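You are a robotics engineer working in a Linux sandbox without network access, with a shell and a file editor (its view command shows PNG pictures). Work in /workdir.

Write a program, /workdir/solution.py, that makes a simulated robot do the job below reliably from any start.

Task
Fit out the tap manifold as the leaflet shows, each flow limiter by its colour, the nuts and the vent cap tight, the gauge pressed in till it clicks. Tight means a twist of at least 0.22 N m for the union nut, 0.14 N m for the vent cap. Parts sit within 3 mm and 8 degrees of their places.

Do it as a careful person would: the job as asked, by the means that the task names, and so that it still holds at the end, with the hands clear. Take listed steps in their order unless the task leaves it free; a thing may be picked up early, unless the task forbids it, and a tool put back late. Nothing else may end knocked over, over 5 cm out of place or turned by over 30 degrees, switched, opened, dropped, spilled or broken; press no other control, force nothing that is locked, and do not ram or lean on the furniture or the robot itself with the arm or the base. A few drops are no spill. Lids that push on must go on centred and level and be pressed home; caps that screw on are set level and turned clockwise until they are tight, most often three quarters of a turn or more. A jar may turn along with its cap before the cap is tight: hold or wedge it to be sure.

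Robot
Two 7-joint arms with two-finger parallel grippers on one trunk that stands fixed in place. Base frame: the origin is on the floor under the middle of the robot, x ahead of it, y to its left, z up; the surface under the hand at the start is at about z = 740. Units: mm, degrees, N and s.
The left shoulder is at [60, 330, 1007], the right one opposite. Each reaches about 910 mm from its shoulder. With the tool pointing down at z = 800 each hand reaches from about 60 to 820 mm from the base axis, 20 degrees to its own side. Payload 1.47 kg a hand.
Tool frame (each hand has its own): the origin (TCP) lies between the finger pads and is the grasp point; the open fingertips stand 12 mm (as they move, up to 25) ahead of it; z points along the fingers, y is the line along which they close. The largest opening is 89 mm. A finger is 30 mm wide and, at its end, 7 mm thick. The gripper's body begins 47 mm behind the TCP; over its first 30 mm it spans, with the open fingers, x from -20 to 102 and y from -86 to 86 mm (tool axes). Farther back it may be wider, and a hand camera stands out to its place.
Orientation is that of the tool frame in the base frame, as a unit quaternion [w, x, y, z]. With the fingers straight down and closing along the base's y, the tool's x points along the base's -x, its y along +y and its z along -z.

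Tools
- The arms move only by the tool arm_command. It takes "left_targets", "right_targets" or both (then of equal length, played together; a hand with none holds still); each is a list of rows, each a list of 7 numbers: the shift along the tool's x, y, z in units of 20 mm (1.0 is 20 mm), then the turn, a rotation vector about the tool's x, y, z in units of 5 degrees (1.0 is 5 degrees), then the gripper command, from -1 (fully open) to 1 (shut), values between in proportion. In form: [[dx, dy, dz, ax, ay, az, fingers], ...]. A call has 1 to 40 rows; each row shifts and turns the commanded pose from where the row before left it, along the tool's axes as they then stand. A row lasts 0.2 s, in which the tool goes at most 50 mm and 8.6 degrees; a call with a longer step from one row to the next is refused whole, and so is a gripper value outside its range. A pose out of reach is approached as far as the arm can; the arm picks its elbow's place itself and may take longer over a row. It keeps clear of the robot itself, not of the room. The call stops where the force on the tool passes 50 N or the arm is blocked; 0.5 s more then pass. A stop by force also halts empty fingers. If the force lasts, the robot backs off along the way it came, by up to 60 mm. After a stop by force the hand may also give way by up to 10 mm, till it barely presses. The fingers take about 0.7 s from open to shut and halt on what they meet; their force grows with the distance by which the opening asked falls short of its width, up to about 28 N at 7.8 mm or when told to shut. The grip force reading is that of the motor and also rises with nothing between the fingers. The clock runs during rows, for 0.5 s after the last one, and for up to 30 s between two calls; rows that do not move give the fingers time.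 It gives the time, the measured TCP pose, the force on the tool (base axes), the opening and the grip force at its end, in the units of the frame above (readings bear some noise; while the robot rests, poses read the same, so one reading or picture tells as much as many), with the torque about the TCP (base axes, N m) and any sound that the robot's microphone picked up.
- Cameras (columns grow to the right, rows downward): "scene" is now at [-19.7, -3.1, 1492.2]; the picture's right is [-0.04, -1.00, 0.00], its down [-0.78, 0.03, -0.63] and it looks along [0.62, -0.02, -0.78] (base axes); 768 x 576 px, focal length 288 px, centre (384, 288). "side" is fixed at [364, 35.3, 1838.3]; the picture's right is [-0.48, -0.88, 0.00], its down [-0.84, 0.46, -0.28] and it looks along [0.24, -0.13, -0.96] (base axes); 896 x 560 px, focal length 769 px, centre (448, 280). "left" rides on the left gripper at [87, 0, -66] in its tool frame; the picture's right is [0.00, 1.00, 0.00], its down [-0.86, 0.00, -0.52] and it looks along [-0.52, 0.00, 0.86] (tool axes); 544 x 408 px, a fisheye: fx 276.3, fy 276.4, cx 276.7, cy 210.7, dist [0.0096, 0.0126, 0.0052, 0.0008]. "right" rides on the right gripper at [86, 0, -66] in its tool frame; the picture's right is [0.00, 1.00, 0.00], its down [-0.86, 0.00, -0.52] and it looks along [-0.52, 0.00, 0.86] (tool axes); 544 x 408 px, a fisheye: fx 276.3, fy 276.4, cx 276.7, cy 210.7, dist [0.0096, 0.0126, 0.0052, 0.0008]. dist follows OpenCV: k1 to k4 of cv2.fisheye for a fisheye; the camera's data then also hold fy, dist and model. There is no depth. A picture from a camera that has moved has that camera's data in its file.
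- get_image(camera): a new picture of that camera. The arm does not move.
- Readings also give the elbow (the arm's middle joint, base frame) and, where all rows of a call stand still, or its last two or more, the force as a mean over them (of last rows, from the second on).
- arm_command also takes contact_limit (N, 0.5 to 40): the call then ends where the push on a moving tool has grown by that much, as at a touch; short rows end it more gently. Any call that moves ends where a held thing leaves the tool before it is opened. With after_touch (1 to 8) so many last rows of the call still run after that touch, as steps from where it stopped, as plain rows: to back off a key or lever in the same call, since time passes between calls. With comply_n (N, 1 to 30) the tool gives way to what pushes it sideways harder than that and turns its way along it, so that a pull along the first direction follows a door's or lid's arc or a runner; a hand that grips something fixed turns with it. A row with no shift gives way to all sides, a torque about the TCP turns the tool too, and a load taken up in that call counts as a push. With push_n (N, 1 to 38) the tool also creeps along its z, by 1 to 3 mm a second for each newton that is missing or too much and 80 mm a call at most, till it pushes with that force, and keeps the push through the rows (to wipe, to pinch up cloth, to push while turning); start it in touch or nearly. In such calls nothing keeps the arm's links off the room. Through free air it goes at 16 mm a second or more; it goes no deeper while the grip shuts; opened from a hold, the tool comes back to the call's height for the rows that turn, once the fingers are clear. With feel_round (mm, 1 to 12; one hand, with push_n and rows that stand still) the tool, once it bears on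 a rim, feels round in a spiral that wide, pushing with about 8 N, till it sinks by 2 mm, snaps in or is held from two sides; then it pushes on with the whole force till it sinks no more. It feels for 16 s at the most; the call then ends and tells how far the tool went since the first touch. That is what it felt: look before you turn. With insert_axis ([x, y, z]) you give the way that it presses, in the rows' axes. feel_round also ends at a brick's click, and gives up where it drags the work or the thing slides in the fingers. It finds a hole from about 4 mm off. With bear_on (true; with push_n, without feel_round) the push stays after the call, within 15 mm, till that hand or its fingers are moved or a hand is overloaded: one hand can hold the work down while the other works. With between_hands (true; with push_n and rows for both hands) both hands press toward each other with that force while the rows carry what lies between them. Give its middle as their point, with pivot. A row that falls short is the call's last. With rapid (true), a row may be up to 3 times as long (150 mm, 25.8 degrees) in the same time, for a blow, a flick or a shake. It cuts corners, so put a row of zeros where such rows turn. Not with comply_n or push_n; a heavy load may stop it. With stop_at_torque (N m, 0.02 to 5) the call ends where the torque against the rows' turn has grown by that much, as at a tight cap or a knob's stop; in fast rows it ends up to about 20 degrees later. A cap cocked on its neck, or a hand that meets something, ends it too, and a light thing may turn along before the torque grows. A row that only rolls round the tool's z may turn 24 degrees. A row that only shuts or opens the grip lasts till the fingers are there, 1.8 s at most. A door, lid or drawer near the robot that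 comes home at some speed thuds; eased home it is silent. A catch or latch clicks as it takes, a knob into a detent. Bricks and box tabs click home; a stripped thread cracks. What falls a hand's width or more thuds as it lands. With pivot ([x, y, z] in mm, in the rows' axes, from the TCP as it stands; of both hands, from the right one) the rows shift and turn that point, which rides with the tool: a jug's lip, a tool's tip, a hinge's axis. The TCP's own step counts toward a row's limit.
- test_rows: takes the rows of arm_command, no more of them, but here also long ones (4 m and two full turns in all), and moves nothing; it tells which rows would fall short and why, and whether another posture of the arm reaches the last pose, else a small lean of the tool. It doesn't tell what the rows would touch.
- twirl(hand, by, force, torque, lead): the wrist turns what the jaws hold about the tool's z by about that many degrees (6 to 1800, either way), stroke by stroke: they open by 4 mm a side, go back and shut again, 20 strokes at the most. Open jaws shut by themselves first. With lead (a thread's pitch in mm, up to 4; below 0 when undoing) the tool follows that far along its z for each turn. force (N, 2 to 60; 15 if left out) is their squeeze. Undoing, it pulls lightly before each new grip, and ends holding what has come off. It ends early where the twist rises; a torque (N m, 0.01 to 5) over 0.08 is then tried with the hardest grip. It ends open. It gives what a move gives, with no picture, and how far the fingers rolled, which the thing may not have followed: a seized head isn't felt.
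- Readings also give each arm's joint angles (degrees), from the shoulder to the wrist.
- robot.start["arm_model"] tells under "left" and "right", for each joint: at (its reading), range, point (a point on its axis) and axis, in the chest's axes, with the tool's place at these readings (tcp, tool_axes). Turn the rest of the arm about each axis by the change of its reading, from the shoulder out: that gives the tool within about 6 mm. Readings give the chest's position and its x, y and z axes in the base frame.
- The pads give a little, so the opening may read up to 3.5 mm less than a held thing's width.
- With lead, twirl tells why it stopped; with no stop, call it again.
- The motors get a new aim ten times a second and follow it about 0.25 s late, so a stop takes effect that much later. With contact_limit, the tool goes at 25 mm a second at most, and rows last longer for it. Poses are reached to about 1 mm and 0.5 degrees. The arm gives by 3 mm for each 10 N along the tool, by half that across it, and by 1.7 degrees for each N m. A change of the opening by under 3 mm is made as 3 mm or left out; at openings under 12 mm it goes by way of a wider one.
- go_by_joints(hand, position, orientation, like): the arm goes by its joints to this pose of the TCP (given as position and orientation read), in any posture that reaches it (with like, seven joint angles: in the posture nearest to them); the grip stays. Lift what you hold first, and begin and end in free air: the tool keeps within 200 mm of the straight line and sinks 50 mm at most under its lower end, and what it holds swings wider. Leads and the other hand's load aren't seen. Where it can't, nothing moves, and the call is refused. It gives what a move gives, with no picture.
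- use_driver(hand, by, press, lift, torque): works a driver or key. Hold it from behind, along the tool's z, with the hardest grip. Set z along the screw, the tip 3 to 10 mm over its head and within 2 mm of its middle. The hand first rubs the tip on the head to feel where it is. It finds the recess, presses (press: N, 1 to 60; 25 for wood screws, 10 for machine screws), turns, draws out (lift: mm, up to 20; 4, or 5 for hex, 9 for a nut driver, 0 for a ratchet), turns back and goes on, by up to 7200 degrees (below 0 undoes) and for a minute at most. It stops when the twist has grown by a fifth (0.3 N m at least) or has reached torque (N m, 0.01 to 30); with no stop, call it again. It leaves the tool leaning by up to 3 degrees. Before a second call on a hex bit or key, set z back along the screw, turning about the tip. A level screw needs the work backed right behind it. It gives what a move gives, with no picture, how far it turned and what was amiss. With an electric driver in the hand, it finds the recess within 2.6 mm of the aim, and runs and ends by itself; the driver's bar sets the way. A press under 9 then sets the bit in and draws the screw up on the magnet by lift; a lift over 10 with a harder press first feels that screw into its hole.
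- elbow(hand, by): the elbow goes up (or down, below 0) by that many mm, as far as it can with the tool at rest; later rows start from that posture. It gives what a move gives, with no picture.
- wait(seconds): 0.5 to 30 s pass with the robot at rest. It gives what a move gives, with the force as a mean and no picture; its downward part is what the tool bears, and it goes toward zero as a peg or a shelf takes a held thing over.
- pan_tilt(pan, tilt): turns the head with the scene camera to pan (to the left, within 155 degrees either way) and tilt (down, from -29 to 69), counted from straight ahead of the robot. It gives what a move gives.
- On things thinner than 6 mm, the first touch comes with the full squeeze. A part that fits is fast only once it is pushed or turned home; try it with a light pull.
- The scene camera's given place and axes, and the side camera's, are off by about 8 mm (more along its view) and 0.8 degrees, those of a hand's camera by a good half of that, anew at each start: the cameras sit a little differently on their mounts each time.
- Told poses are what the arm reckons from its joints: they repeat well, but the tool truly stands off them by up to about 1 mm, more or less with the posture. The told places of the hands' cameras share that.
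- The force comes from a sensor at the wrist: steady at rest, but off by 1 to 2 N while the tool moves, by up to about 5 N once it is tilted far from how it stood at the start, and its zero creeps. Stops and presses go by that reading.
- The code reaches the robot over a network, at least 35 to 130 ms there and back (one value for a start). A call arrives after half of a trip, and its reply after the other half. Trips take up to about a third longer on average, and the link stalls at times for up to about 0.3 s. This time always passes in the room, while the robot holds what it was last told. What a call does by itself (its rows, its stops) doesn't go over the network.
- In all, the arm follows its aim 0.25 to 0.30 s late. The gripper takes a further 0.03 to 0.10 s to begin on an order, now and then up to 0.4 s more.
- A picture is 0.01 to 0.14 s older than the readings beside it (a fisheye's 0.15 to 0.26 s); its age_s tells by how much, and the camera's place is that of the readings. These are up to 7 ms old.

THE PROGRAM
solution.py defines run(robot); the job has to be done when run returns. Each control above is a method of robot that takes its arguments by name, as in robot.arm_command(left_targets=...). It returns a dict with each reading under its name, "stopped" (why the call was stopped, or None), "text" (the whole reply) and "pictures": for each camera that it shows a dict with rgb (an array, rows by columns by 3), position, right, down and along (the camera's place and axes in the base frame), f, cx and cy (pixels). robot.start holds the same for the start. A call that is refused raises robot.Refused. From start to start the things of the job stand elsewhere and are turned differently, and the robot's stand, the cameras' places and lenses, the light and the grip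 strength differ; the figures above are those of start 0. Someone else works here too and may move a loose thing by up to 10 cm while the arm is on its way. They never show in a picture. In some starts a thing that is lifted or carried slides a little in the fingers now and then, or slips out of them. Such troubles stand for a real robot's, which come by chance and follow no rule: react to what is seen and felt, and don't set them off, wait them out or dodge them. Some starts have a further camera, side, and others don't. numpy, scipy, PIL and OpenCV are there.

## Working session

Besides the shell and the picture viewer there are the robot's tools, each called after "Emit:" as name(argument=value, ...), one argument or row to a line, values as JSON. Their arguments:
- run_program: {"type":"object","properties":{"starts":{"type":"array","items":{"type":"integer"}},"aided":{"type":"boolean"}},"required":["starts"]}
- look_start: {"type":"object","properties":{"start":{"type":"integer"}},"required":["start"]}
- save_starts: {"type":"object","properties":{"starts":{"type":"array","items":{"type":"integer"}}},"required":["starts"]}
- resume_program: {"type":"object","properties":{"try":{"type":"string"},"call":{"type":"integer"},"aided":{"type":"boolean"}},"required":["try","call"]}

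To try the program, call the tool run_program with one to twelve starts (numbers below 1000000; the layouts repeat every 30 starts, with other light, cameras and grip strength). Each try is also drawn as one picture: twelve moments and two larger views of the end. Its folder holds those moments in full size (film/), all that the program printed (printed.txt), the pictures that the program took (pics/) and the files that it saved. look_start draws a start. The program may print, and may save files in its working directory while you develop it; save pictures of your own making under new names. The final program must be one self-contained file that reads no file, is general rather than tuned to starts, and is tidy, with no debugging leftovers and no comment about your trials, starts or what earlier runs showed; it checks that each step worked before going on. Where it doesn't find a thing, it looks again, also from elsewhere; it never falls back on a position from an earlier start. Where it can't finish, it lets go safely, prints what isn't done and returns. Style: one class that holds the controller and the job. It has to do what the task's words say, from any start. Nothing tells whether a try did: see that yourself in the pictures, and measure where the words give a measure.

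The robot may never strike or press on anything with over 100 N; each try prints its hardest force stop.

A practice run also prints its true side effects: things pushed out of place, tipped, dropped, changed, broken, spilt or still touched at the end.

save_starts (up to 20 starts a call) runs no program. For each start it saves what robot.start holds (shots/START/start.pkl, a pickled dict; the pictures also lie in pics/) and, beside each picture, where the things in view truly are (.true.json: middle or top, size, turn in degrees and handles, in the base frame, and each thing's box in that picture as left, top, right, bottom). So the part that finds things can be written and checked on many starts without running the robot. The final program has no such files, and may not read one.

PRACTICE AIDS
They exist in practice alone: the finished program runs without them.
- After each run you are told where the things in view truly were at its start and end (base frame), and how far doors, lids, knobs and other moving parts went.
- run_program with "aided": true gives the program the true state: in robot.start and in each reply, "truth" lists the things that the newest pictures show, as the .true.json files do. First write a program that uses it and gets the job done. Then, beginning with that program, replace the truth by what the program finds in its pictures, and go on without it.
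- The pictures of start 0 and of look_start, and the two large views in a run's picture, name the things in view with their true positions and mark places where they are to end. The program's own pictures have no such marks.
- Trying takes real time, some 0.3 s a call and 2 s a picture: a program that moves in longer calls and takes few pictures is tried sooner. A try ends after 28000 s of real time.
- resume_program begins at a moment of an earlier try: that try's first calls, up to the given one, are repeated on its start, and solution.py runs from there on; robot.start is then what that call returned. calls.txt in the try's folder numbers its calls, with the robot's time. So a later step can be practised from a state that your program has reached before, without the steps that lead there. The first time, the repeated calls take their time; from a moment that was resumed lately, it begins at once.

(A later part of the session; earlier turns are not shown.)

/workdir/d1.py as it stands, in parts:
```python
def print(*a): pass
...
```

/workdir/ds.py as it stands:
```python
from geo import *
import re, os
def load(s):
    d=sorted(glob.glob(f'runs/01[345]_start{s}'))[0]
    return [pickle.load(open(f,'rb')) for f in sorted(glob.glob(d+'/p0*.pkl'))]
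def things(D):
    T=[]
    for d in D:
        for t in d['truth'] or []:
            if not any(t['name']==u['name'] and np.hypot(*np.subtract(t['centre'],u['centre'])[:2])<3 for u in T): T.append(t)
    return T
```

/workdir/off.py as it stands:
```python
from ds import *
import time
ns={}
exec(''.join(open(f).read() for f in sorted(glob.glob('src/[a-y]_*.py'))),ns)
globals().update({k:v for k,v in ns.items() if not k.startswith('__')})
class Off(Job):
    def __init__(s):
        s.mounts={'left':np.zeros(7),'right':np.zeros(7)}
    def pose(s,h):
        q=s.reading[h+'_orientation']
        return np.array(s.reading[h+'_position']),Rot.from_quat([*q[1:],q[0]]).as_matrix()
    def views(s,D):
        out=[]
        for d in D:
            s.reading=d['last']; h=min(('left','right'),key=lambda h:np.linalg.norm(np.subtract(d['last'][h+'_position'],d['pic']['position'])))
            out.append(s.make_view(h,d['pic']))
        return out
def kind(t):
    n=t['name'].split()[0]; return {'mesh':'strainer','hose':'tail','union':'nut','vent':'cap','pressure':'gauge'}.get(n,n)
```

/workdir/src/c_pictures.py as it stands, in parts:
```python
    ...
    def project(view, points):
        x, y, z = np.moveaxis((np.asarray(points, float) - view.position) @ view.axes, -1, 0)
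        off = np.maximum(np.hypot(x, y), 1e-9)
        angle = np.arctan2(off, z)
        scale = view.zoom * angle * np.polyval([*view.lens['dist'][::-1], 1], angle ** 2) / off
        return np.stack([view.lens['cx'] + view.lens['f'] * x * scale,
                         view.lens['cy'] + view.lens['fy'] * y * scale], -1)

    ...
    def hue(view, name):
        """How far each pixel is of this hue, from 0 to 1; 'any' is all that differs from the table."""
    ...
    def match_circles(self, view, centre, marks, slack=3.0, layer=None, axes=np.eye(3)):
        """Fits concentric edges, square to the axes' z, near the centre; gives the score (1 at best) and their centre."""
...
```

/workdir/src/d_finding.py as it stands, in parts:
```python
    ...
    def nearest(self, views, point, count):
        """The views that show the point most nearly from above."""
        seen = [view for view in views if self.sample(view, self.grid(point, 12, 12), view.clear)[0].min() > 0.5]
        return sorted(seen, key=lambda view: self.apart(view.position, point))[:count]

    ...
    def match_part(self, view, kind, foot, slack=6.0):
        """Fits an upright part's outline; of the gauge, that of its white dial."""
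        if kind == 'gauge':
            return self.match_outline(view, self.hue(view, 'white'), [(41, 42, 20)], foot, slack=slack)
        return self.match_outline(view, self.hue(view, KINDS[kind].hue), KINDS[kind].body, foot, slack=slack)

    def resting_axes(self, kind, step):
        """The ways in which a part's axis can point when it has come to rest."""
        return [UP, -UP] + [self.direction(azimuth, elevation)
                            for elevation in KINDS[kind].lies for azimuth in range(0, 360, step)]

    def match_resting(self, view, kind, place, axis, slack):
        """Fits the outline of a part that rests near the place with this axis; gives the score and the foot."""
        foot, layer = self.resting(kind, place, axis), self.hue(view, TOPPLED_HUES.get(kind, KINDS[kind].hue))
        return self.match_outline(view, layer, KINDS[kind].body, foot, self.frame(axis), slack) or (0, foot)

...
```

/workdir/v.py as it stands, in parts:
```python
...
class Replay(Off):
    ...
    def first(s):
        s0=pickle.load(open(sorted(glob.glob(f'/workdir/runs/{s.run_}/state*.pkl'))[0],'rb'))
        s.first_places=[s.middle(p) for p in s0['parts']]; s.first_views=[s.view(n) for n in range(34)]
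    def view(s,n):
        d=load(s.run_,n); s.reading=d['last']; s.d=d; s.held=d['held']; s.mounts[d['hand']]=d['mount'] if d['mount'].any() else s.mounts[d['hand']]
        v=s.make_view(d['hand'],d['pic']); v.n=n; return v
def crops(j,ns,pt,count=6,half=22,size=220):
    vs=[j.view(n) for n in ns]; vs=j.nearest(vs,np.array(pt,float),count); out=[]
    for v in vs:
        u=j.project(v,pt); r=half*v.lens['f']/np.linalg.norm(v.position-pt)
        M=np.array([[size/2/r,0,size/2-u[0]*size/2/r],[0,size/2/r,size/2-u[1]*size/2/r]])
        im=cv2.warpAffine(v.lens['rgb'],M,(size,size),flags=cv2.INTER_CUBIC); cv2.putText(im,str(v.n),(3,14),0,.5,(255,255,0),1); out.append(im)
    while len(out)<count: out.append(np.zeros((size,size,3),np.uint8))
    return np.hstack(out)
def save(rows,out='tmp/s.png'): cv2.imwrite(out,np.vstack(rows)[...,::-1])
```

```bash
cd /workdir/src; cat j_fastening.py k_job.py z_dev.py; cat ../mk.sh; ls /workdir /workdir/runs | head -120; free -m; df -h /workdir
```

```text
    # ---------------------------------------------------------------- fastening

    def plan_strokes(self, kind, socket):
        """The hand, tilt, first yaw and length of the strokes that screw a part on at the socket."""
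        cloud, foot = self.obstacles(but=socket), self.seat(kind, socket)
        best = SimpleNamespace(cost=np.inf)
        for hand, tilt in itertools.product(SIDES, (5, 15, 25, 35)):
            yaws = self.bearing(hand, foot) + np.arange(72, -73, -18)
            costs = [self.awkwardness(hand, cloud, *self.grasp_pose(kind, foot, yaw, tilt), KINDS[kind].width + 10)
                     for yaw in yaws]
            for span in (6, 4, 2):
                for first in range(len(yaws) - span):
                    cost = max(costs[first:first + span + 1]) + 12 / span + tilt / 20 + abs(first + span / 2 - 4) / 4
                    if cost < best.cost:
                        best = SimpleNamespace(cost=cost, hand=hand, tilt=tilt, yaw=yaws[first], stroke=18 * span)
        if best.cost == np.inf:
            raise Setback(f'no hand can turn the {kind}')
        return best

    def twist(self, hand, centre):
        """The torque on the tool about the vertical through the centre."""
        lever = (self.pose(hand)[0] - centre) / 1000
        return self.reading[hand + '_wrist_torque'][2] + np.cross(lever, self.force(hand))[2]

    def tighten(self, hand, centre, zero, need):
        """Turns on in small steps till the twist, counted from the zero, is safely over the need; tells if it is."""
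        for _ in range(14):
            self.swing(hand, centre, -2.5)
            if self.twist(hand, centre) - zero > need + TWIST_MARGIN:
                return True
        return False

    def start_thread(self, place):
        """Sets the held nut or cap on its thread, gives it a first turn and lets go."""
        foot = place + (FITS[self.held.kind].rest + THREAD_TURNS * THREAD_PITCH) * UP
        if self.held_foot()[2] > foot[2] + 3:
            self.lead(foot + 3 * UP, limit=4)
        self.lead(foot - 1.0 * UP, limit=6)
        self.swing(self.held.hand, foot, -30, rise=-0.3)
        self.placed.turned = 30
        self.release()

    def screw_tight(self, kind, socket):
        """Turns the nut or cap down its thread, stroke by stroke, till it is tight."""
        plan = self.plan_strokes(kind, socket)
        hand, opening = plan.hand, KINDS[kind].width + 10
        foot = self.own_sockets[hand][socket] + (FITS[kind].rest + THREAD_TURNS * THREAD_PITCH) * UP
        self.use(hand)
        self.fingers(hand, opening)
        position, attitude = self.grasp_pose(kind, foot, plan.yaw, plan.tilt)
        self.travel(hand, position + 50 * UP, attitude)
        if not self.move(hand, position, step=10, contact_limit=6) and self.pose(hand)[0][2] > position[2] + 4:
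            raise Setback(f'the fingers met something at the {kind}')
        placed, tight = self.placed, False
        while not tight and placed.turned < 360 * (THREAD_TURNS + 1 + placed.tries):
            start = position - min(placed.turned / 360, THREAD_TURNS) * THREAD_PITCH * UP
            self.move(hand, start, attitude)
            if np.linalg.norm(self.aim[hand][0] - start) > 1:
                self.move(hand, start, attitude)
            zero = self.twist(hand, foot)
            self.fingers(hand, 0)
            if abs(self.reading[hand + '_opening'] - KINDS[kind].width) > 3:
                raise Setback(f'the {kind} is not on its thread')
            if not self.swing(hand, foot, -plan.stroke, rise=-0.3 - plan.stroke / 360 * THREAD_PITCH, step=6,
                              stop_at_torque=TIGHT[kind]):
                tight = self.tighten(hand, foot, zero, TIGHT[kind])
            twist = self.twist(hand, foot)
            placed.turned -= Rotation.from_matrix(self.pose(hand)[1] @ attitude.T).as_rotvec(degrees=True)[2]
            self.fingers(hand, opening)
            tight = tight and twist - self.twist(hand, foot) > TIGHT[kind] + TWIST_MARGIN / 2
        self.rise(hand, 50, step=15)
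        if not tight or placed.turned < 360 * (THREAD_TURNS - 1):
            raise Setback(f'the {kind} did not run down its thread and get tight')

    def press_home(self, place):
        """Presses the held gauge straight down till it clicks; if no click is heard, tries it with a light pull."""
        hand = self.held.hand
        before, self.sounds = self.force(hand), ''
        while 'snap' not in self.sounds and 'click' not in self.sounds:
            push = self.force(hand) - before
            if push[2] > 36 or self.held_foot()[2] < place[2] + FITS['gauge'].rest - 10:
                self.rise(hand, 0.3 * push[2], step=3)
                if self.rise(hand, 8, step=1, contact_limit=4):
                    raise Setback('the gauge did not click')
                break
            self.move(hand, self.aim[hand][0] + 0.12 * push * [1, 1, 0] - 1.5 * UP)
        self.placed.clicked = True
        self.release()

    # ---------------------------------------------------------------- the job

    def sits(self, kind, socket, plan):
        """Looks, if need be twice, whether a part of this kind sits at the socket."""
        spec, (_, shoulder, radius) = KINDS[kind], self.widest(kind)
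        foot = self.own_sockets[plan.hand][socket] + (FITS[kind].rest + 4 * (kind in TIGHT)) * UP
        top = foot + self.height(kind) * UP
        self.use(plan.hand)
        for yaw, height in ((plan.goal_yaw, 135), (self.bearing(plan.hand, foot), 160)):
            if view := self.look_at(plan.hand, top, yaw, min(plan.tilt, 27), height):
                hue = self.hue(view, spec.hue)
                score, _ = self.match_circles(view, top, spec.marks, 2.25, hue if kind in TIGHT else None)
                tint, = self.sample(view, [foot + shoulder * UP + self.circle(0.74 * radius)], hue)
                if score > 0.33 and tint.mean() > (0 if kind == 'strainer' else 0.7):
                    return True
        return False

    def install(self, part, socket):
        """Brings an upright part to its socket and lets go of it there, or first to a better place on the table."""
        kind, plan = part.kind, self.plan_carry(part, socket)
        if plan.cost > 12 + 2 * self.unrest and not (plan.cost < np.inf and self.roomy(part)):
            return self.relay(part)
        self.pick(part, plan)
        target = self.aim_at(socket, plan.goal_yaw)
        self.placed = SimpleNamespace(kind=kind, socket=socket, plan=plan, tries=0, turned=0, clicked=False)
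        place = self.enter(target, plan.goal_yaw)
        if kind in TIGHT:
            self.start_thread(place)
        elif kind == 'gauge':
            self.press_home(place)
        else:
            self.release()

    def secure(self):
        """Checks the part that was last brought to a socket, makes it fast, and counts it as fitted."""
        kind, socket, plan = self.placed.kind, self.placed.socket, self.placed.plan
        self.placed.tries += 1
        if self.placed.tries > 3 or not self.sits(kind, socket, plan):
            self.placed = None
            raise Setback(f'the {kind} does not sit at its place')
        if kind in TIGHT:
            self.screw_tight(kind, socket)
        elif kind == 'gauge' and not self.placed.clicked:
            top = self.own_sockets[plan.hand][socket]
            gauge = SimpleNamespace(kind=kind, foot=top + (FITS[kind].rest + 3) * UP, axis=UP)
            self.fingers(plan.hand, KINDS[kind].width + 12)
            self.grip(plan.hand, gauge, *self.grasp_pose(kind, gauge.foot, plan.goal_yaw, plan.tilt),
                      KINDS[kind].width, plan.tilt)
            self.press_home(top)
        self.fitted[socket].append(kind)
        self.placed, self.unrest = None, 0

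    def roomy(self, part):
        """Whether the part stands about as well as a relay would put it."""
        return self.apart(self.free_spots(self.obstacles(but=part))[:30], part.foot).min() < 25

    def next_pair(self, wanted):
        """A part and its socket: paired from left to right, toppled parts first, then the farthest."""
        pairs = []
        for kind in sorted(set(wanted.values())):
            sockets = sorted((socket for socket in wanted if wanted[socket] == kind), key=lambda i: self.sockets[i, 1])
            pairs += zip(sorted((part for part in self.parts if part.kind == kind), key=lambda part: part.foot[1]), sockets)
        return max(pairs, key=lambda pair: (pair[0].axis[2] < 0.9, pair[0].foot[0]), default=(None, None))

    def do_step(self, step):
        """Fits the wanted kind at each of these sockets; after a setback it finds and rights what went astray."""
        searches = 0
        for _ in range(2 * len(step) + SPARE_MOVES):
            if not self.undone(step):
                return
            part, socket = self.next_pair(self.undone(step))
            searches = searches if self.missing() and self.placed is None else 0
            try:
                if self.held is not None:
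                    self.set_down()
                elif self.placed is not None:
                    self.secure()
                elif self.missing() and searches < (1 if part else 4):
                    searches += 1
                    self.search()
                elif part is None:
                    return
                elif part.axis[2] < 0.9:
                    self.turn_over(part)
                else:
                    self.install(part, socket)
            except Setback as setback:
                self.unrest = min(self.unrest + 1, 4)
                self.get_clear(setback)

    def steps(self):
        """The leaflet's steps, each as the kind that it puts at each socket."""
        taps = range(1, 5)
        return [dict.fromkeys(taps, 'strainer'), dict(zip(taps, self.colours or ['limiter'] * 4)),
                dict.fromkeys(taps, 'tail'), dict.fromkeys(taps, 'nut'), {0: 'gauge'}, {5: 'cap'}]

    def undone(self, step):
        return {socket: kind for socket, kind in step.items() if kind not in self.fitted[socket]}

    def fit_out(self):
        for step in self.steps():
            self.do_step(step)
            if self.undone(step):
                return

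    def attempt(self, action, *arguments):
        """Tries an action up to three times; tells whether it worked."""
        for _ in range(3):
            try:
                action(*arguments)
                return True
            except Setback as setback:
                self.get_clear(setback)
        return False

    def finish(self):
        """Puts down what is still held, takes the hands clear, and tells what is not done."""
        self.attempt(lambda: self.held is None or self.set_down())
        for hand in SIDES:
            self.attempt(self.park, hand)
        undone = [f'{kind} at {SOCKET_NAMES[socket]}' for step in self.steps() for socket, kind in self.undone(step).items()]
        print('Not done: ' + ', '.join(undone) if undone else 'The manifold is fitted out.')

    def run(self):
        for hand in SIDES:
            self.unwind(hand)
        self.parked = set(SIDES)
        if self.attempt(self.get_bearings) and self.attempt(self.read_leaflet):
            self.fit_out()
        self.finish()


def run(robot):
    Job(robot).run()


import pickle, functools, traceback
np.set_printoptions(suppress=True, precision=2, linewidth=250)
VERBOSE = False
LOG = open('log.txt', 'w', buffering=1)
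class Count: drop = None; dropped = []; calls = 0; pics = 0; depth = 0
def fmt(v):
    if isinstance(v, np.ndarray): return 'R' if v.shape == (3, 3) else str(v.round(1)).replace('\n', '') if v.size < 20 else 'A'
    if isinstance(v, (float, np.floating)): return '%.2f' % v
    if isinstance(v, SimpleNamespace): return 'v%d' % v.n if hasattr(v, 'lens') else '{' + ' '.join(k + '=' + fmt(x) for k, x in vars(v).items()) + '}'
    if isinstance(v, (list, tuple)): return '(' + ' '.join(map(fmt, v)) + ')' if len(v) < 8 else 'L%d' % len(v)
    return str(v)
def log(*a): LOG.write('#%d ' % Count.calls + '  ' * Count.depth + ' '.join(map(fmt, a)) + '\n')
def state(j, h):
    r = j.reading
    return 'e%s F%s T%s op%s %s%s' % ((j.pose(h)[0] - j.aim[h][0]).round(1), r[h + '_contact_force'], r[h + '_wrist_torque'], r[h + '_opening'], 'STOP' + r['stopped'].split('):')[-1][:70] if r['stopped'] else '', [l for l in r['text'].splitlines() if l.startswith('heard')] or '')
def wrap(name, mode):
    f = getattr(Job, name)
    @functools.wraps(f)
    def g(self, *a, **k):
        if mode == 'in': log(name, *a); Count.depth += 1
        try: out = f(self, *a, **k)
        except Setback as e:
            if mode == 'in': log('SETBACK', name, e)
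            raise
        finally:
            if mode == 'in': Count.depth -= 1
        if mode == 'out': log(name, *a, '->', out)
        if mode == 'arm':
            h = a[0] if isinstance(a[0], str) else self.held.hand
            if (name != 'move' or not (out or k) or np.linalg.norm(self.force(h)) > 2.5) and (name != 'fingers' or a[1] == 0 or self.held is not None or np.linalg.norm(self.force(h)) > 2.5 or VERBOSE): log(name, *a, '->', out, self.pose(h)[0], state(self, h))
        return out
    setattr(Job, name, g)
for n in 'install secure make_room pick relay set_down aim_at enter screw_tight start_thread search get_clear press_home release overview unwind read_leaflet turn_over grip examine'.split():
    if hasattr(Job, n): wrap(n, 'in')
for n in 'plan_carry plan_strokes plan_turn plan_push match_top sits confirm find_manifold find_leaflet leaflet_tints find_strays'.split(): wrap(n, 'out')
for n in 'lead swing move fingers'.split(): wrap(n, 'arm')
_see = Job.see
def see(self, hand):
    v = _see(self, hand); v.n = Count.pics
    pickle.dump({'pic': v.lens, 'last': {k: x for k, x in self.reading.items() if k not in ('pictures', 'truth')}, 'hand': hand, 'mount': self.mounts[hand], 'truth': self.robot.truth, 'held': self.held}, open('v%03d.pkl' % v.n, 'wb'))
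    Count.pics += 1
    if self.held is not None and self.robot.truth:
        c = v.tool[0] + v.tool[1] @ (self.held.foot + self.held.axis * KINDS[self.held.kind].body[-1][1] / 2)
        t = min(self.robot.truth, key=lambda t: np.linalg.norm(c - t['centre']))
        if np.linalg.norm(c - t['centre']) < 25: log('TRUEHELD', v, t['name'], (t['centre'] - c) @ v.tool[1], 'tilt', t.get('tilt'))
    return v
Job.see = see
_mc = Job.match_circles
def mc(self, view, centre, marks, *a, **k):
    out = _mc(self, view, centre, marks, *a, **k)
    if self.held is not None and marks != KINDS[self.held.kind].marks: log('circles', view, centre, '->', out[0], out[1] - centre)
    return out
Job.match_circles = mc
_cal = Job.calibrate
def cal(self, hand, views):
    _cal(self, hand, views); log('calibrate', hand, str(self.mounts[hand]), self.own_sockets[hand][[0, 5]])
Job.calibrate = cal
def dump(self): pickle.dump({k: v if k != 'first_views' else [x.n for x in v] for k, v in vars(self).items() if k not in ('robot', 'reading')}, open('state%04d.pkl' % Count.calls, 'wb'))
def stock(self): log('stock', len(self.scenery), 'missing', self.missing(), ' '.join('%s%s%.2f' % (p.kind[:3], p.foot[:2].round(1), getattr(p, 'score', 1)) for p in self.parts))
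_gb = Job.get_bearings
def gb(self): _gb(self); stock(self); dump(self)
Job.get_bearings = gb
_se = Job.search
def se(self): dump(self); _se(self); stock(self)
Job.search = se
_to = Job.turn_over
def to(self, part): dump(self); _to(self, part)
Job.turn_over = to
_ex = Job.examine
def ex(self, part):
    n = Count.pics; _ex(self, part); mid = self.middle(part)
    T = [t for t in self.robot.truth or [] if self.apart(t['centre'], mid) < 12]
    log('EXAMINED', part.kind, 'v%d-%d' % (n, Count.pics - 1), any(p is part for p in self.parts), mid, 'az %d el %d' % (self.azimuth(part.axis), np.degrees(np.arcsin(part.axis[2]))), *[(t['name'][:6], (mid - t['centre']), 'tilt', t['tilt']) for t in T])
Job.examine = ex
_inst = Job.install
def inst(self, *a):
    dump(self)
    return _inst(self, *a)
Job.install = inst
_enter = Job.enter
def enter(self, target, yaw, *a):
    c = Count.calls; out = _enter(self, target, yaw, *a); log('ENTERED', self.held.hand, self.held.kind, (out - target) @ self.about_vertical(yaw), 'calls', Count.calls - c); return out
Job.enter = enter
_tw = Job.tighten
for n in ('tighten',): wrap(n, 'out')
_ov = Job.overview
def ov(self):
    seen = {}
    _s = Job.see
    def s2(self, hand):
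        v = _s(self, hand)
        for t in self.robot.truth or []:
            if t.get('tilt', 0) > 5 or 742 < t['foot_top_z'][0] < 790: seen[t['name'] + str(t['centre'])] = t
        return v
    Job.see = s2
    try: return _ov(self)
    finally:
        Job.see = _s
        for t in seen.values(): log('ODD', t)
Job.overview = ov
_aim = Job.aim_at
def aim(self, *a):
    k = self.held.kind; k = 'limiter' if k in COLOURS else k
    if k in DROPS and k not in Count.dropped:
        Count.dropped.append(k); Count.drop = int(np.random.default_rng(int(abs(self.pose(self.held.hand)[0][1]) * 10)).integers(3, 16)); Count.width = self.held.width
    try: return _aim(self, *a)
    finally: Count.drop = None
Job.aim_at = aim
class Proxy:
    def __init__(s, r): s.r = r; s.start = r.start; s.Refused = r.Refused; s.truth = None
    def __getattr__(s, n):
        f = getattr(s.r, n)
        def g(**k):
            if n == 'arm_command' and Count.drop is not None:
                rows = k.get('left_targets') or k['right_targets']
                if Count.drop < len(rows):
                    rows += [[0, 0, 0, 0, 0, 0, 1] for _ in range(Count.drop + 5 - len(rows))]
                    for row in rows[Count.drop:Count.drop + 2]: row[6] = 1 - 2 * (Count.width + 7) / 89
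                    del rows[40:]; Count.drop = None; log('FORCED DROP')
                else: Count.drop -= len(rows) + 2; Count.drop = max(Count.drop, 0)
            Count.calls += 1; out = f(**k)
            if 'truth' in out: s.truth = out['truth']
            return out
        return g
def run(robot):
    proxy = Proxy(robot)
    try:
        if RESUME:
            import base64, zlib
            Count.calls, start, st = pickle.loads(zlib.decompress(base64.b64decode(RESUME)))
            now = dict(robot.start); proxy.start = start
            job = Job(proxy); vars(job).update(st); job.first_views = []
            if 'left_position' in now: job.reading = now
            else: job.rest()
            pickle.dump(start, open('start.pkl', 'wb'))
            job.fit_out(); job.finish()
        else:
            pickle.dump(dict(robot.start), open('start.pkl', 'wb'))
            Job(proxy).run()
    except Exception:
        log(traceback.format_exc()); raise
#!/bin/bash
# ./mk.sh | ./mk.sh final | ./mk.sh RUN CALL
cd /workdir
if [ "$1" = final ]; then cat src/[a-y]_*.py > solution.py; else cat src/*.py > solution.py
python - "$@" <<'P' >> solution.py
import sys,pickle,zlib,base64
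if len(sys.argv)>2:
    r,c=sys.argv[1],int(sys.argv[2]); st=pickle.load(open(f'runs/{r}/start.pkl','rb'))
    for p in st['pictures'].values(): p.pop('rgb',None)
    print('\nRESUME = %r'%base64.b64encode(zlib.compress(pickle.dumps((c,st,pickle.load(open(f'runs/{r}/state{c:04d}.pkl','rb')))))))
else: print('\nRESUME = None')
import os; print('DROPS = %r' % os.environ.get('DROPS','').split())
P
fi; python -m py_compile solution.py; wc -l solution.py
/workdir:
__pycache__
base.py
cal0.py
cal1.py
d1.py
ds.py
e1.py
e2.py
e3.py
e4.py
e5.py
e6.py
e7.py
e8.py
e9.py
ed.py
geo.py
kin.py
m1.py
m2.py
m3.py
mk.sh
off.py
p1.py
p10.py
p2.py
p3.py
p4.py
p5.py
p6.py
p7.py
p8.py
p9.py
pics
runs
s1.py
shots
show.py
sm.sh
solution.py
src
src_020
st.py
start0
t1.py
t10.py
t11.py
t12.py
t13.py
t14.py
t15.py
t16.py
t17.py
t18.py
t19.py
t2.py
t20.py
t3.py
t4.py
t5.py
t6.py
t7.py
t8.py
t9.py
tmp
v.py
x1.py
x2.py
x3.py
x4.py

/workdir/runs:
020_start2
020_start3
020_start4
020_start5
020_start6
020_start7
020_start8
020_start9
021_start2
021_start3
022_start2
022_start4
023_start10
023_start11
023_start12
023_start13
023_start14
023_start15
024_start10
024_start11
024_start12
024_start13
024_start14
024_start15
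024_start16
024_start17
025_start18
025_start19
025_start20
025_start21
025_start22
025_start23
025_start24
025_start25
026_start23
027_start60
027_start61
027_start62
027_start63
027_start64
027_start65
027_start66
027_start67
027_start68
027_start69
               total        used        free      shared  buff/cache   available
Mem:            3984         369        3096          13         755        3614
Swap:              0           0           0
Filesystem      Size  Used Avail Use% Mounted on
/dev/vda        252G  8.1G   74G  10% /
```

```bash
cd /workdir/runs/027_start61; ls | grep -v '^v[0-9]' | head -50; cat printed.txt; n=$(grep -n 'SETBACK' log.txt | head -1 | cut -d: -f1); sed -n "$((n-22)),$((n+25))p" log.txt | cut -c1-260
```

```text
calls.txt
film
film.png
log.txt
pics
printed.txt
solution.py
start.pkl
state0108.pkl
state0115.pkl
state0137.pkl
state0159.pkl
state0180.pkl
state0201.pkl
state0223.pkl
state0244.pkl
state0266.pkl
state0287.pkl
state0311.pkl
state0333.pkl
state0360.pkl
state0436.pkl
state0459.pkl
state0535.pkl
state0609.pkl
state0683.pkl
Setback: the tail slipped in the fingers
Setback: the tail does not sit at its place
Not done: tail at tap 3, nut at tap 1, nut at tap 2, nut at tap 3, nut at tap 4, gauge at the gauge port, cap at the vent
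#315     match_top v71 tail [572.6 360.1 740. ] 3 -> (0.86 [572.4 361.  740. ])
#315     confirm {kind=tail foot=[572.4 361.  740. ] axis=[0. 0. 1.] score=0.70} {cost=0.00 hand=left tilt=15 yaw=3.42 goal_yaw=-24.58} -> True
#315     grip left {kind=tail foot=[572.4 361.  740. ] axis=[0. 0. 1.] score=0.70} [571.1 360.9 787. ] R 12 15
#318       fingers left 0 -> None [571.  361.1 786.7] e[-0.1  0.1 -0.2] F[0.4, 0.5, 0.5] T[-0.11, 0.08, -0.01] op12.1 
#320   aim_at 2 -24.58
#323     circles v73 [687.9  43.2 827. ] -> 0.50 [-1.1  0.3  0. ]
#323   enter [686.8  43.4 815. ] -24.58
#328     lead [686.8  43.4 820. ] -> True [685.9  43.5 866.4] e[ 0.1 -0.3 -0.3] F[-0.2, 0.7, 0.0] T[-0.09, 0.0, 0.0] op12.1 
#328   ENTERED left tail [ 0.4 -0.4  0. ] calls 5
#328   release
#330 secure
#333   sits tail 2 {cost=0.00 hand=left tilt=15 yaw=3.42 goal_yaw=-24.58} -> True
#333 install {kind=tail foot=[524.9  67.  740. ] axis=[0. 0. 1.] score=0.81} 4
#333   plan_carry {kind=tail foot=[524.9  67.  740. ] axis=[0. 0. 1.] score=0.81} 4 -> {cost=0.00 hand=right tilt=15 yaw=40.50 goal_yaw=21.01}
#333   pick {kind=tail foot=[524.9  67.  740. ] axis=[0. 0. 1.] score=0.81} {cost=0.00 hand=right tilt=15 yaw=40.50 goal_yaw=21.01}
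#338     match_top v75 tail [524.9  66.2 740. ] 3 -> (0.72 [524.5  66.1 740. ])
#338     confirm {kind=tail foot=[524.5  66.1 740. ] axis=[0. 0. 1.] score=0.81} {cost=0.00 hand=right tilt=15 yaw=40.50 goal_yaw=21.01} -> True
#338     grip right {kind=tail foot=[524.5  66.1 740. ] axis=[0. 0. 1.] score=0.81} [523.5  65.3 787. ] R 12 15
#341       fingers right 0 -> None [523.6  66.1 787.2] e[0.1 0.7 0.3] F[0.1, 0.5, 0.3] T[-0.06, -0.01, -0.03] op11.7 
#343   aim_at 4 21.01
#346     circles v77 [687.  -89.1 827. ] -> 0.50 [-0.   0.2  0. ]
#346   enter [687.  -88.9 815. ] 21.01
#348     SETBACK enter the tail slipped in the fingers
#348   SETBACK install the tail slipped in the fingers
#348 get_clear the tail slipped in the fingers
#351 secure
#357   sits tail 4 {cost=0.00 hand=right tilt=15 yaw=40.50 goal_yaw=21.01} -> False
#357   SETBACK secure the tail does not sit at its place
#357 get_clear the tail does not sit at its place
#359   unwind right
#360 search
#360   overview
#436   find_strays L24 tail -> ({kind=tail foot=[459.2 354.6 740. ] axis=[0. 0. 1.] score=0.56} {kind=tail foot=[460.  356.5 740. ] axis=[0. 0. 1.] score=0.55} {kind=tail foot=[824.6 340.  740. ] axis=[0. 0. 1.] score=0.26})
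#436 stock 4519 missing (tail) gau[807.5 329.3]0.83 nut[543.7 -44.5]0.82 nut[ 699.2 -278.5]0.80 nut[ 570.9 -212.4]0.80 nut[ 582.9 -148.4]0.79 cap[ 789.  -255.4]0.77 tai[459.7 353.8]0.60
#436 install {kind=tail foot=[459.7 353.8 740. ] axis=[0. 0. 1.] score=0.60} 4
#436   plan_carry {kind=tail foot=[459.7 353.8 740. ] axis=[0. 0. 1.] score=0.60} 4 -> {cost=1.47 hand=right tilt=25 yaw=71.70 goal_yaw=21.01}
#436   pick {kind=tail foot=[459.7 353.8 740. ] axis=[0. 0. 1.] score=0.60} {cost=1.47 hand=right tilt=25 yaw=71.70 goal_yaw=21.01}
#440     match_top v104 tail [459.4 354.5 740. ] 3 -> (0.74 [459.  355.2 740. ])
#440     confirm {kind=tail foot=[459.  355.2 740. ] axis=[0. 0. 1.] score=0.60} {cost=1.47 hand=right tilt=25 yaw=71.70 goal_yaw=21.01} -> True
#440     grip right {kind=tail foot=[459.  355.2 740. ] axis=[0. 0. 1.] score=0.60} [458.  352.4 787.9] R 12 25
#443       fingers right 0 -> None [457.9 353.  788.8] e[-0.1  0.4  0.7] F[0.0, 0.3, 0.2] T[0.0, 0.01, -0.01] op11.7 
#445   aim_at 4 21.01
#449     circles v106 [687.  -89.1 827. ] -> 0.50 [-0.1  0.   0. ]
#449   enter [686.8 -89.1 815. ] 21.01
#454     lead [686.8 -89.1 820. ] -> True [684.2 -90.5 868.5] e[ 0.1 -0.3  0.2] F[-0.1, 0.1, 0.0] T[0.0, -0.01, -0.03] op11.7 
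#454   ENTERED right tail [ 0.2 -0.4  0. ] calls 5
#454   release
#456 secure
```

```bash
cd /workdir; cat v.py; cat t15.py; cat t18.py; cat sm.sh
```

```text
import pickle,sys,cv2,numpy as np
from off import *
def load(run,n):
    return pickle.load(open(f'/workdir/runs/{run}/v{n:03d}.pkl','rb'))
def sheet(run,ns,out='tmp/s.png',crop=None,scale=2,cols=4,gamma=1):
    ims=[]
    for n in ns:
        im=load(run,n)['pic']['rgb']
        if crop: im=im[crop[1]:crop[3],crop[0]:crop[2]]
        im=(255*(im/255.)**gamma).astype(np.uint8)
        im=cv2.resize(im,None,fx=scale,fy=scale,interpolation=cv2.INTER_CUBIC)
        cv2.putText(im,str(n),(5,20),0,0.7,(255,255,0),2); ims.append(im)
    while len(ims)%cols: ims.append(0*ims[0])
    cv2.imwrite(out,np.vstack([np.hstack(ims[i:i+cols]) for i in range(0,len(ims),cols)])[...,::-1])
class Replay(Off):
    def __init__(s,run,state=None):
        s.run_=run; st=sorted(glob.glob(f'/workdir/runs/{run}/state*.pkl'))
        vars(s).update(pickle.load(open(st[state or 0],'rb')))
        s.robot=SimpleNamespace(start=pickle.load(open(f'/workdir/runs/{run}/start.pkl','rb')))
        s.phantoms=getattr(s,'phantoms',[]); s.placed=getattr(s,'placed',None)
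    def first(s):
        s0=pickle.load(open(sorted(glob.glob(f'/workdir/runs/{s.run_}/state*.pkl'))[0],'rb'))
        s.first_places=[s.middle(p) for p in s0['parts']]; s.first_views=[s.view(n) for n in range(34)]
    def view(s,n):
        d=load(s.run_,n); s.reading=d['last']; s.d=d; s.held=d['held']; s.mounts[d['hand']]=d['mount'] if d['mount'].any() else s.mounts[d['hand']]
        v=s.make_view(d['hand'],d['pic']); v.n=n; return v
def crops(j,ns,pt,count=6,half=22,size=220):
    vs=[j.view(n) for n in ns]; vs=j.nearest(vs,np.array(pt,float),count); out=[]
    for v in vs:
        u=j.project(v,pt); r=half*v.lens['f']/np.linalg.norm(v.position-pt)
        M=np.array([[size/2/r,0,size/2-u[0]*size/2/r],[0,size/2/r,size/2-u[1]*size/2/r]])
        im=cv2.warpAffine(v.lens['rgb'],M,(size,size),flags=cv2.INTER_CUBIC); cv2.putText(im,str(v.n),(3,14),0,.5,(255,255,0),1); out.append(im)
    while len(out)<count: out.append(np.zeros((size,size,3),np.uint8))
    return np.hstack(out)
def save(rows,out='tmp/s.png'): cv2.imwrite(out,np.vstack(rows)[...,::-1])
from v import *
import re
np.set_printoptions(suppress=True,precision=2,linewidth=200)
for r in sorted(glob.glob('runs/'+sys.argv[1]+'*')):
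    r=r[5:]; L=open(f'runs/{r}/log.txt').read(); st=sorted(glob.glob(f'runs/{r}/state*.pkl')); seen=0; fv=None
    pics=[int(l.split()[0]) for l in open(f'runs/{r}/calls.txt') if 'get_image' in l]
    for m in re.finditer(r'^#(\d+) search\n(?:.*\n)*?#(\d+) +find_strays L24 (\w+)',L,re.M):
        call=int(m[1]); ns=[i for i,c in enumerate(pics) if c<=int(m[2])][-24:]
        if m[3]=='gauge':
            seen+=1
            if seen>2: continue
        j=Replay(r,[i for i,s in enumerate(st) if int(s[-8:-4])==call][0])
        if fv is None: j.first(); fv=j.first_views,j.first_places
        j.first_views,j.first_places=fv; j.phantoms=[]
        vs=[j.view(n) for n in ns]; t=time.time(); c=[p for p in j.find_strays(vs,m[3]) if j.wanted(p)]
        print(r[4:],call,m[3],'%.0fs'%(time.time()-t),' | '.join('%.2f %s el%d'%(p.score,j.middle(p)[:2].round(),np.degrees(np.arcsin(p.axis[2]))) for p in c[:6]),flush=True)
from v import *
np.set_printoptions(suppress=True,precision=2,linewidth=200)
def mk(r,call):
    st=sorted(glob.glob(f'runs/{r}/state*.pkl')); j=Replay(r,[i for i,s in enumerate(st) if int(s[-8:-4])>=call][0]); j.unrest=0; return j
if __name__=='__main__':
    j=mk('025_start23',1144); p=j.parts[0]; print(p)
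    t=time.time(); print(j.plan_push(p),time.time()-t)
#!/bin/bash
for r in runs/$1*; do echo "== $r $(ls -l --time-style=+%T $r/start.pkl $r/log.txt | awk '{print $6}' | tr '\n' ' ') $(tail -1 $r/log.txt | cut -c1-6)"; grep "EXAMINED\|SETBACK install\|SETBACK turn_over\|SETBACK search\|SETBACK overview\|ODD\|Error\|relay {\|sits.*False\|^#[0-9]* SETBACK" $r/log.txt | cut -c1-190; tail -2 $r/printed.txt | cut -c1-200; done
```

```bash
cd /workdir; cat off.py | head -30; sed -n '344,351p' runs/027_start61/calls.txt | cut -c1-250; cat > t21.py <<'E'
from v import *
j=Replay('027_start61',12)
pt=np.array([657,-101,768.])
save([crops(j,range(78,104),pt,6,45,260),crops(j,range(78,104),pt,12,45,260)[:,260*6:]])
E
python t21.py
```

```text
from ds import *
import time
ns={}
exec(''.join(open(f).read() for f in sorted(glob.glob('src/[a-y]_*.py'))),ns)
globals().update({k:v for k,v in ns.items() if not k.startswith('__')})
class Off(Job):
    def __init__(s):
        s.mounts={'left':np.zeros(7),'right':np.zeros(7)}
    def pose(s,h):
        q=s.reading[h+'_orientation']
        return np.array(s.reading[h+'_position']),Rot.from_quat([*q[1:],q[0]]).as_matrix()
    def views(s,D):
        out=[]
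        for d in D:
            s.reading=d['last']; h=min(('left','right'),key=lambda h:np.linalg.norm(np.subtract(d['last'][h+'_position'],d['pic']['position'])))
            out.append(s.make_view(h,d['pic']))
        return out
def kind(t):
    n=t['name'].split()[0]; return {'mesh':'strainer','hose':'tail','union':'nut','vent':'cap','pressure':'gauge'}.get(n,n)
344 571.5 s arm_command
345 572.8 s wait
346 573.1 s get_image
347 574.5 s arm_command
348 575.9 s arm_command
349 577.4 s wait
350 578.6 s arm_command
351 582.6 s arm_command
```

View /workdir/tmp/s.png

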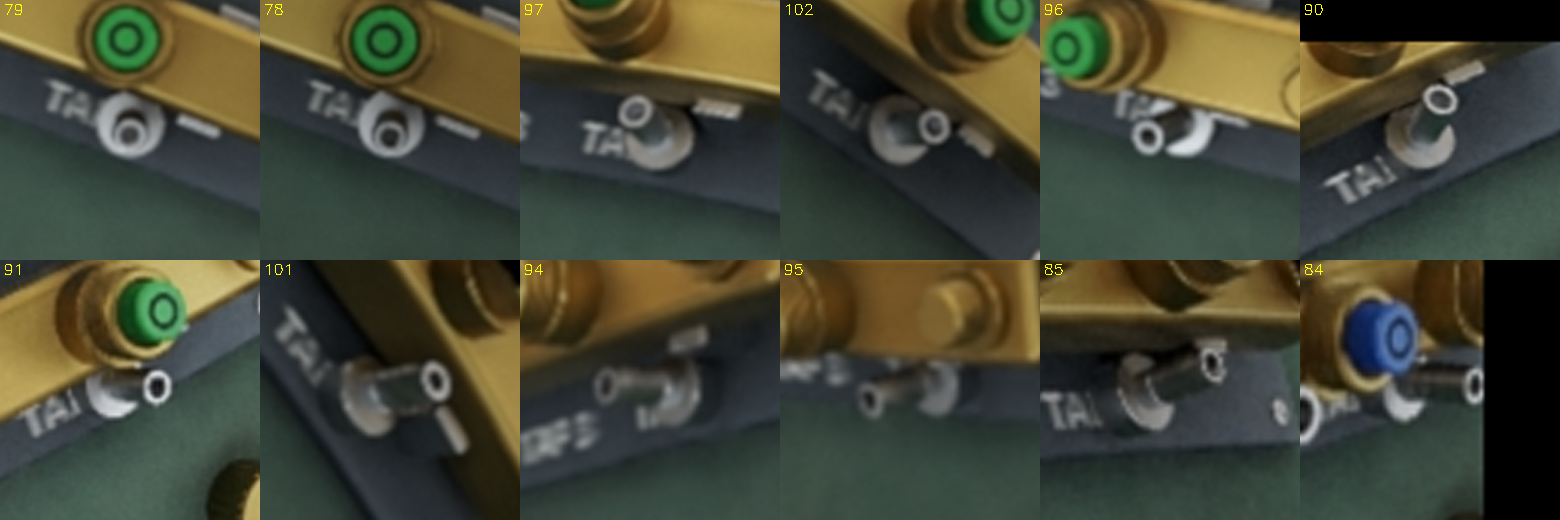

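```bash
cd /workdir; cat > t21.py <<'E'
from v import *
np.set_printoptions(suppress=True,precision=2,linewidth=200)
j=Replay('027_start61',12); j.first()
vs=[j.view(n) for n in range(80,104)]
pt=np.array([657,-101,768.])
for top in (784,786,788,790):
    print(top,[ (round(s,2),c[:2].round(1)) for s,c in (j.match_circles(v,np.array([657,-101,top]),[(3.3,1)],5) for v in j.nearest(vs,pt,5))])
near=j.nearest(vs,pt,3)
for ax in j.resting_axes('tail',60):
    print(ax, [round(j.match_resting(v,'tail',pt,ax,9)[0],2) for v in near])
print([j.match_part(v,'tail',np.array([657,-101,748.])) for v in near])
rows=[]
for name in ('white','steel','any'):
    row=[]
    for v in j.nearest(vs,pt,6):
        u=j.project(v,pt); size=260; r=45*v.lens['f']/np.linalg.norm(v.position-pt)
        M=np.array([[size/2/r,0,size/2-u[0]*size/2/r],[0,size/2/r,size/2-u[1]*size/2/r]])
        row.append(np.dstack([(255*cv2.warpAffine(j.hue(v,name),M,(size,size))).astype(np.uint8)]*3))
    rows.append(np.hstack(row))
save(rows)
E
python t21.py; grep -h "ODD\|EXAMINED" runs/02[0-5]*/log.txt | grep -v "tilt 0" | head -0; grep -h "ODD" runs/02[0-5]*/log.txt | cut -c1-260 | sed 's/^#[0-9]* *//' | sort -u | head -40
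```

```text
784 [(0.54, array([ 658.2, -100.2])), (0.62, array([ 658.3, -101.8])), (0.7, array([657.5, -99.7])), (0.76, array([ 660. , -102.3])), (0.83, array([ 658.4, -102.4]))]
786 [(0.52, array([ 657.7, -101. ])), (0.59, array([ 657.7, -101. ])), (0.69, array([ 658.1, -100.5])), (0.73, array([ 659.4, -101.2])), (0.82, array([ 659. , -101.3]))]
788 [(0.5, array([ 657.2, -101.8])), (0.57, array([ 657.1, -100.3])), (0.66, array([ 658.7, -101.3])), (0.71, array([ 658.7, -100.2])), (0.8, array([ 659.6, -100.1]))]
790 [(0.47, array([ 656.6, -102.5])), (0.54, array([656.5, -99.6])), (0.64, array([ 659.2, -102.2])), (0.68, array([658. , -99.1])), (0.79, array([660.2, -99. ]))]
[0. 0. 1.] [0.48, 0.37, 0.42]
[-0. -0. -1.] [0.45, 0.33, 0.43]
[ 0.97  0.   -0.24] [0.33, 0.22, 0.2]
[ 0.49  0.84 -0.24] [0.36, 0.21, 0.29]
[-0.49  0.84 -0.24] [0.27, 0.29, 0.32]
[-0.97  0.   -0.24] [0.18, 0.2, 0.15]
[-0.49 -0.84 -0.24] [0.43, 0.16, 0.32]
[ 0.49 -0.84 -0.24] [0.38, 0.24, 0.36]
[(0.5731815695762634, array([ 656.82, -100.02,  748.  ])), (0.47293853759765625, array([ 655.55, -105.64,  748.  ])), (0.5657271146774292, array([656.74, -99.91, 748.  ]))]
ODD {'name': 'green flow limiter', 'centre': [588.0, 142.0, 748.0], 'size': [16.0, 16.0, 16.0], 'yaw': -46.0, 'tilt': 90, 'foot_top_z': [737.0, 759.0]}
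ODD {'name': 'green flow limiter', 'centre': [612.0, -263.0, 748.0], 'size': [16.0, 16.0, 16.0], 'yaw': -32.0, 'tilt': 90, 'foot_top_z': [738.0, 758.0]}
ODD {'name': 'hose tail', 'centre': [468.0, 50.0, 750.0], 'size': [24.0, 24.0, 40.0], 'yaw': 116.0, 'tilt': 104, 'foot_top_z': [729.0, 771.0]}
ODD {'name': 'hose tail', 'centre': [501.0, -32.0, 750.0], 'size': [24.0, 24.0, 40.0], 'yaw': -52.0, 'tilt': 104, 'foot_top_z': [729.0, 770.0]}
ODD {'name': 'hose tail', 'centre': [543.0, 41.0, 750.0], 'size': [24.0, 24.0, 40.0], 'yaw': 161.0, 'tilt': 104, 'foot_top_z': [730.0, 770.0]}
ODD {'name': 'hose tail', 'centre': [577.0, 13.0, 750.0], 'size': [24.0, 24.0, 40.0], 'yaw': -36.0, 'tilt': 104, 'foot_top_z': [729.0, 770.0]}
ODD {'name': 'mesh strainer', 'centre': [567.0, -9.0, 748.0], 'size': [16.0, 16.0, 20.0], 'yaw': 96.0, 'tilt': 91, 'foot_top_z': [738.0, 758.0]}
ODD {'name': 'mesh strainer', 'centre': [608.0, 111.0, 748.0], 'size': [16.0, 16.0, 20.0], 'yaw': 141.0, 'tilt': 90, 'foot_top_z': [738.0, 757.0]}
ODD {'name': 'mesh strainer', 'centre': [685.0, 175.0, 816.0], 'size': [16.0, 16.0, 20.0], 'yaw': 21.0, 'tilt': 20, 'foot_top_z': [804.0, 828.0]}
ODD {'name': 'orange flow limiter', 'centre': [479.0, -219.0, 748.0], 'size': [16.0, 16.0, 16.0], 'yaw': -148.0, 'tilt': 90, 'foot_top_z': [738.0, 758.0]}
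ODD {'name': 'orange flow limiter', 'centre': [585.0, 26.0, 748.0], 'size': [16.0, 16.0, 16.0], 'yaw': 0.0, 'tilt': 180, 'foot_top_z': [740.0, 756.0]}
ODD {'name': 'orange flow limiter', 'centre': [686.0, 143.0, 819.0], 'size': [16.0, 16.0, 16.0], 'yaw': 2.0, 'tilt': 180, 'foot_top_z': [811.0, 827.0]}
ODD {'name': 'union nut', 'centre': [519.0, -82.0, 752.0], 'size': [34.0, 32.0, 25.0], 'yaw': -173.0, 'tilt': 180, 'foot_top_z': [740.0, 765.0]}
ODD {'name': 'union nut', 'centre': [525.0, -77.0, 752.0], 'size': [34.0, 32.0, 25.0], 'yaw': -173.0, 'tilt': 180, 'foot_top_z': [740.0, 765.0]}
ODD {'name': 'union nut', 'centre': [542.0, -76.0, 756.0], 'size': [34.0, 32.0, 25.0], 'yaw': -27.0, 'tilt': 90, 'foot_top_z': [735.0, 777.0]}
ODD {'name': 'union nut', 'centre': [578.0, 14.0, 756.0], 'size': [34.0, 32.0, 25.0], 'yaw': 97.0, 'tilt': 90, 'foot_top_z': [733.0, 779.0]}
ODD {'name': 'union nut', 'centre': [607.0, -232.0, 756.0], 'size': [34.0, 32.0, 25.0], 'yaw': -171.0, 'tilt': 90, 'foot_top_z': [735.0, 777.0]}
ODD {'name': 'union nut', 'centre': [664.0, -110.0, 756.0], 'size': [34.0, 32.0, 25.0], 'yaw': -174.0, 'tilt': 90, 'foot_top_z': [733.0, 779.0]}
ODD {'name': 'union nut', 'centre': [671.0, -256.0, 756.0], 'size': [34.0, 32.0, 25.0], 'yaw': -41.0, 'tilt': 90, 'foot_top_z': [735.0, 777.0]}
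```

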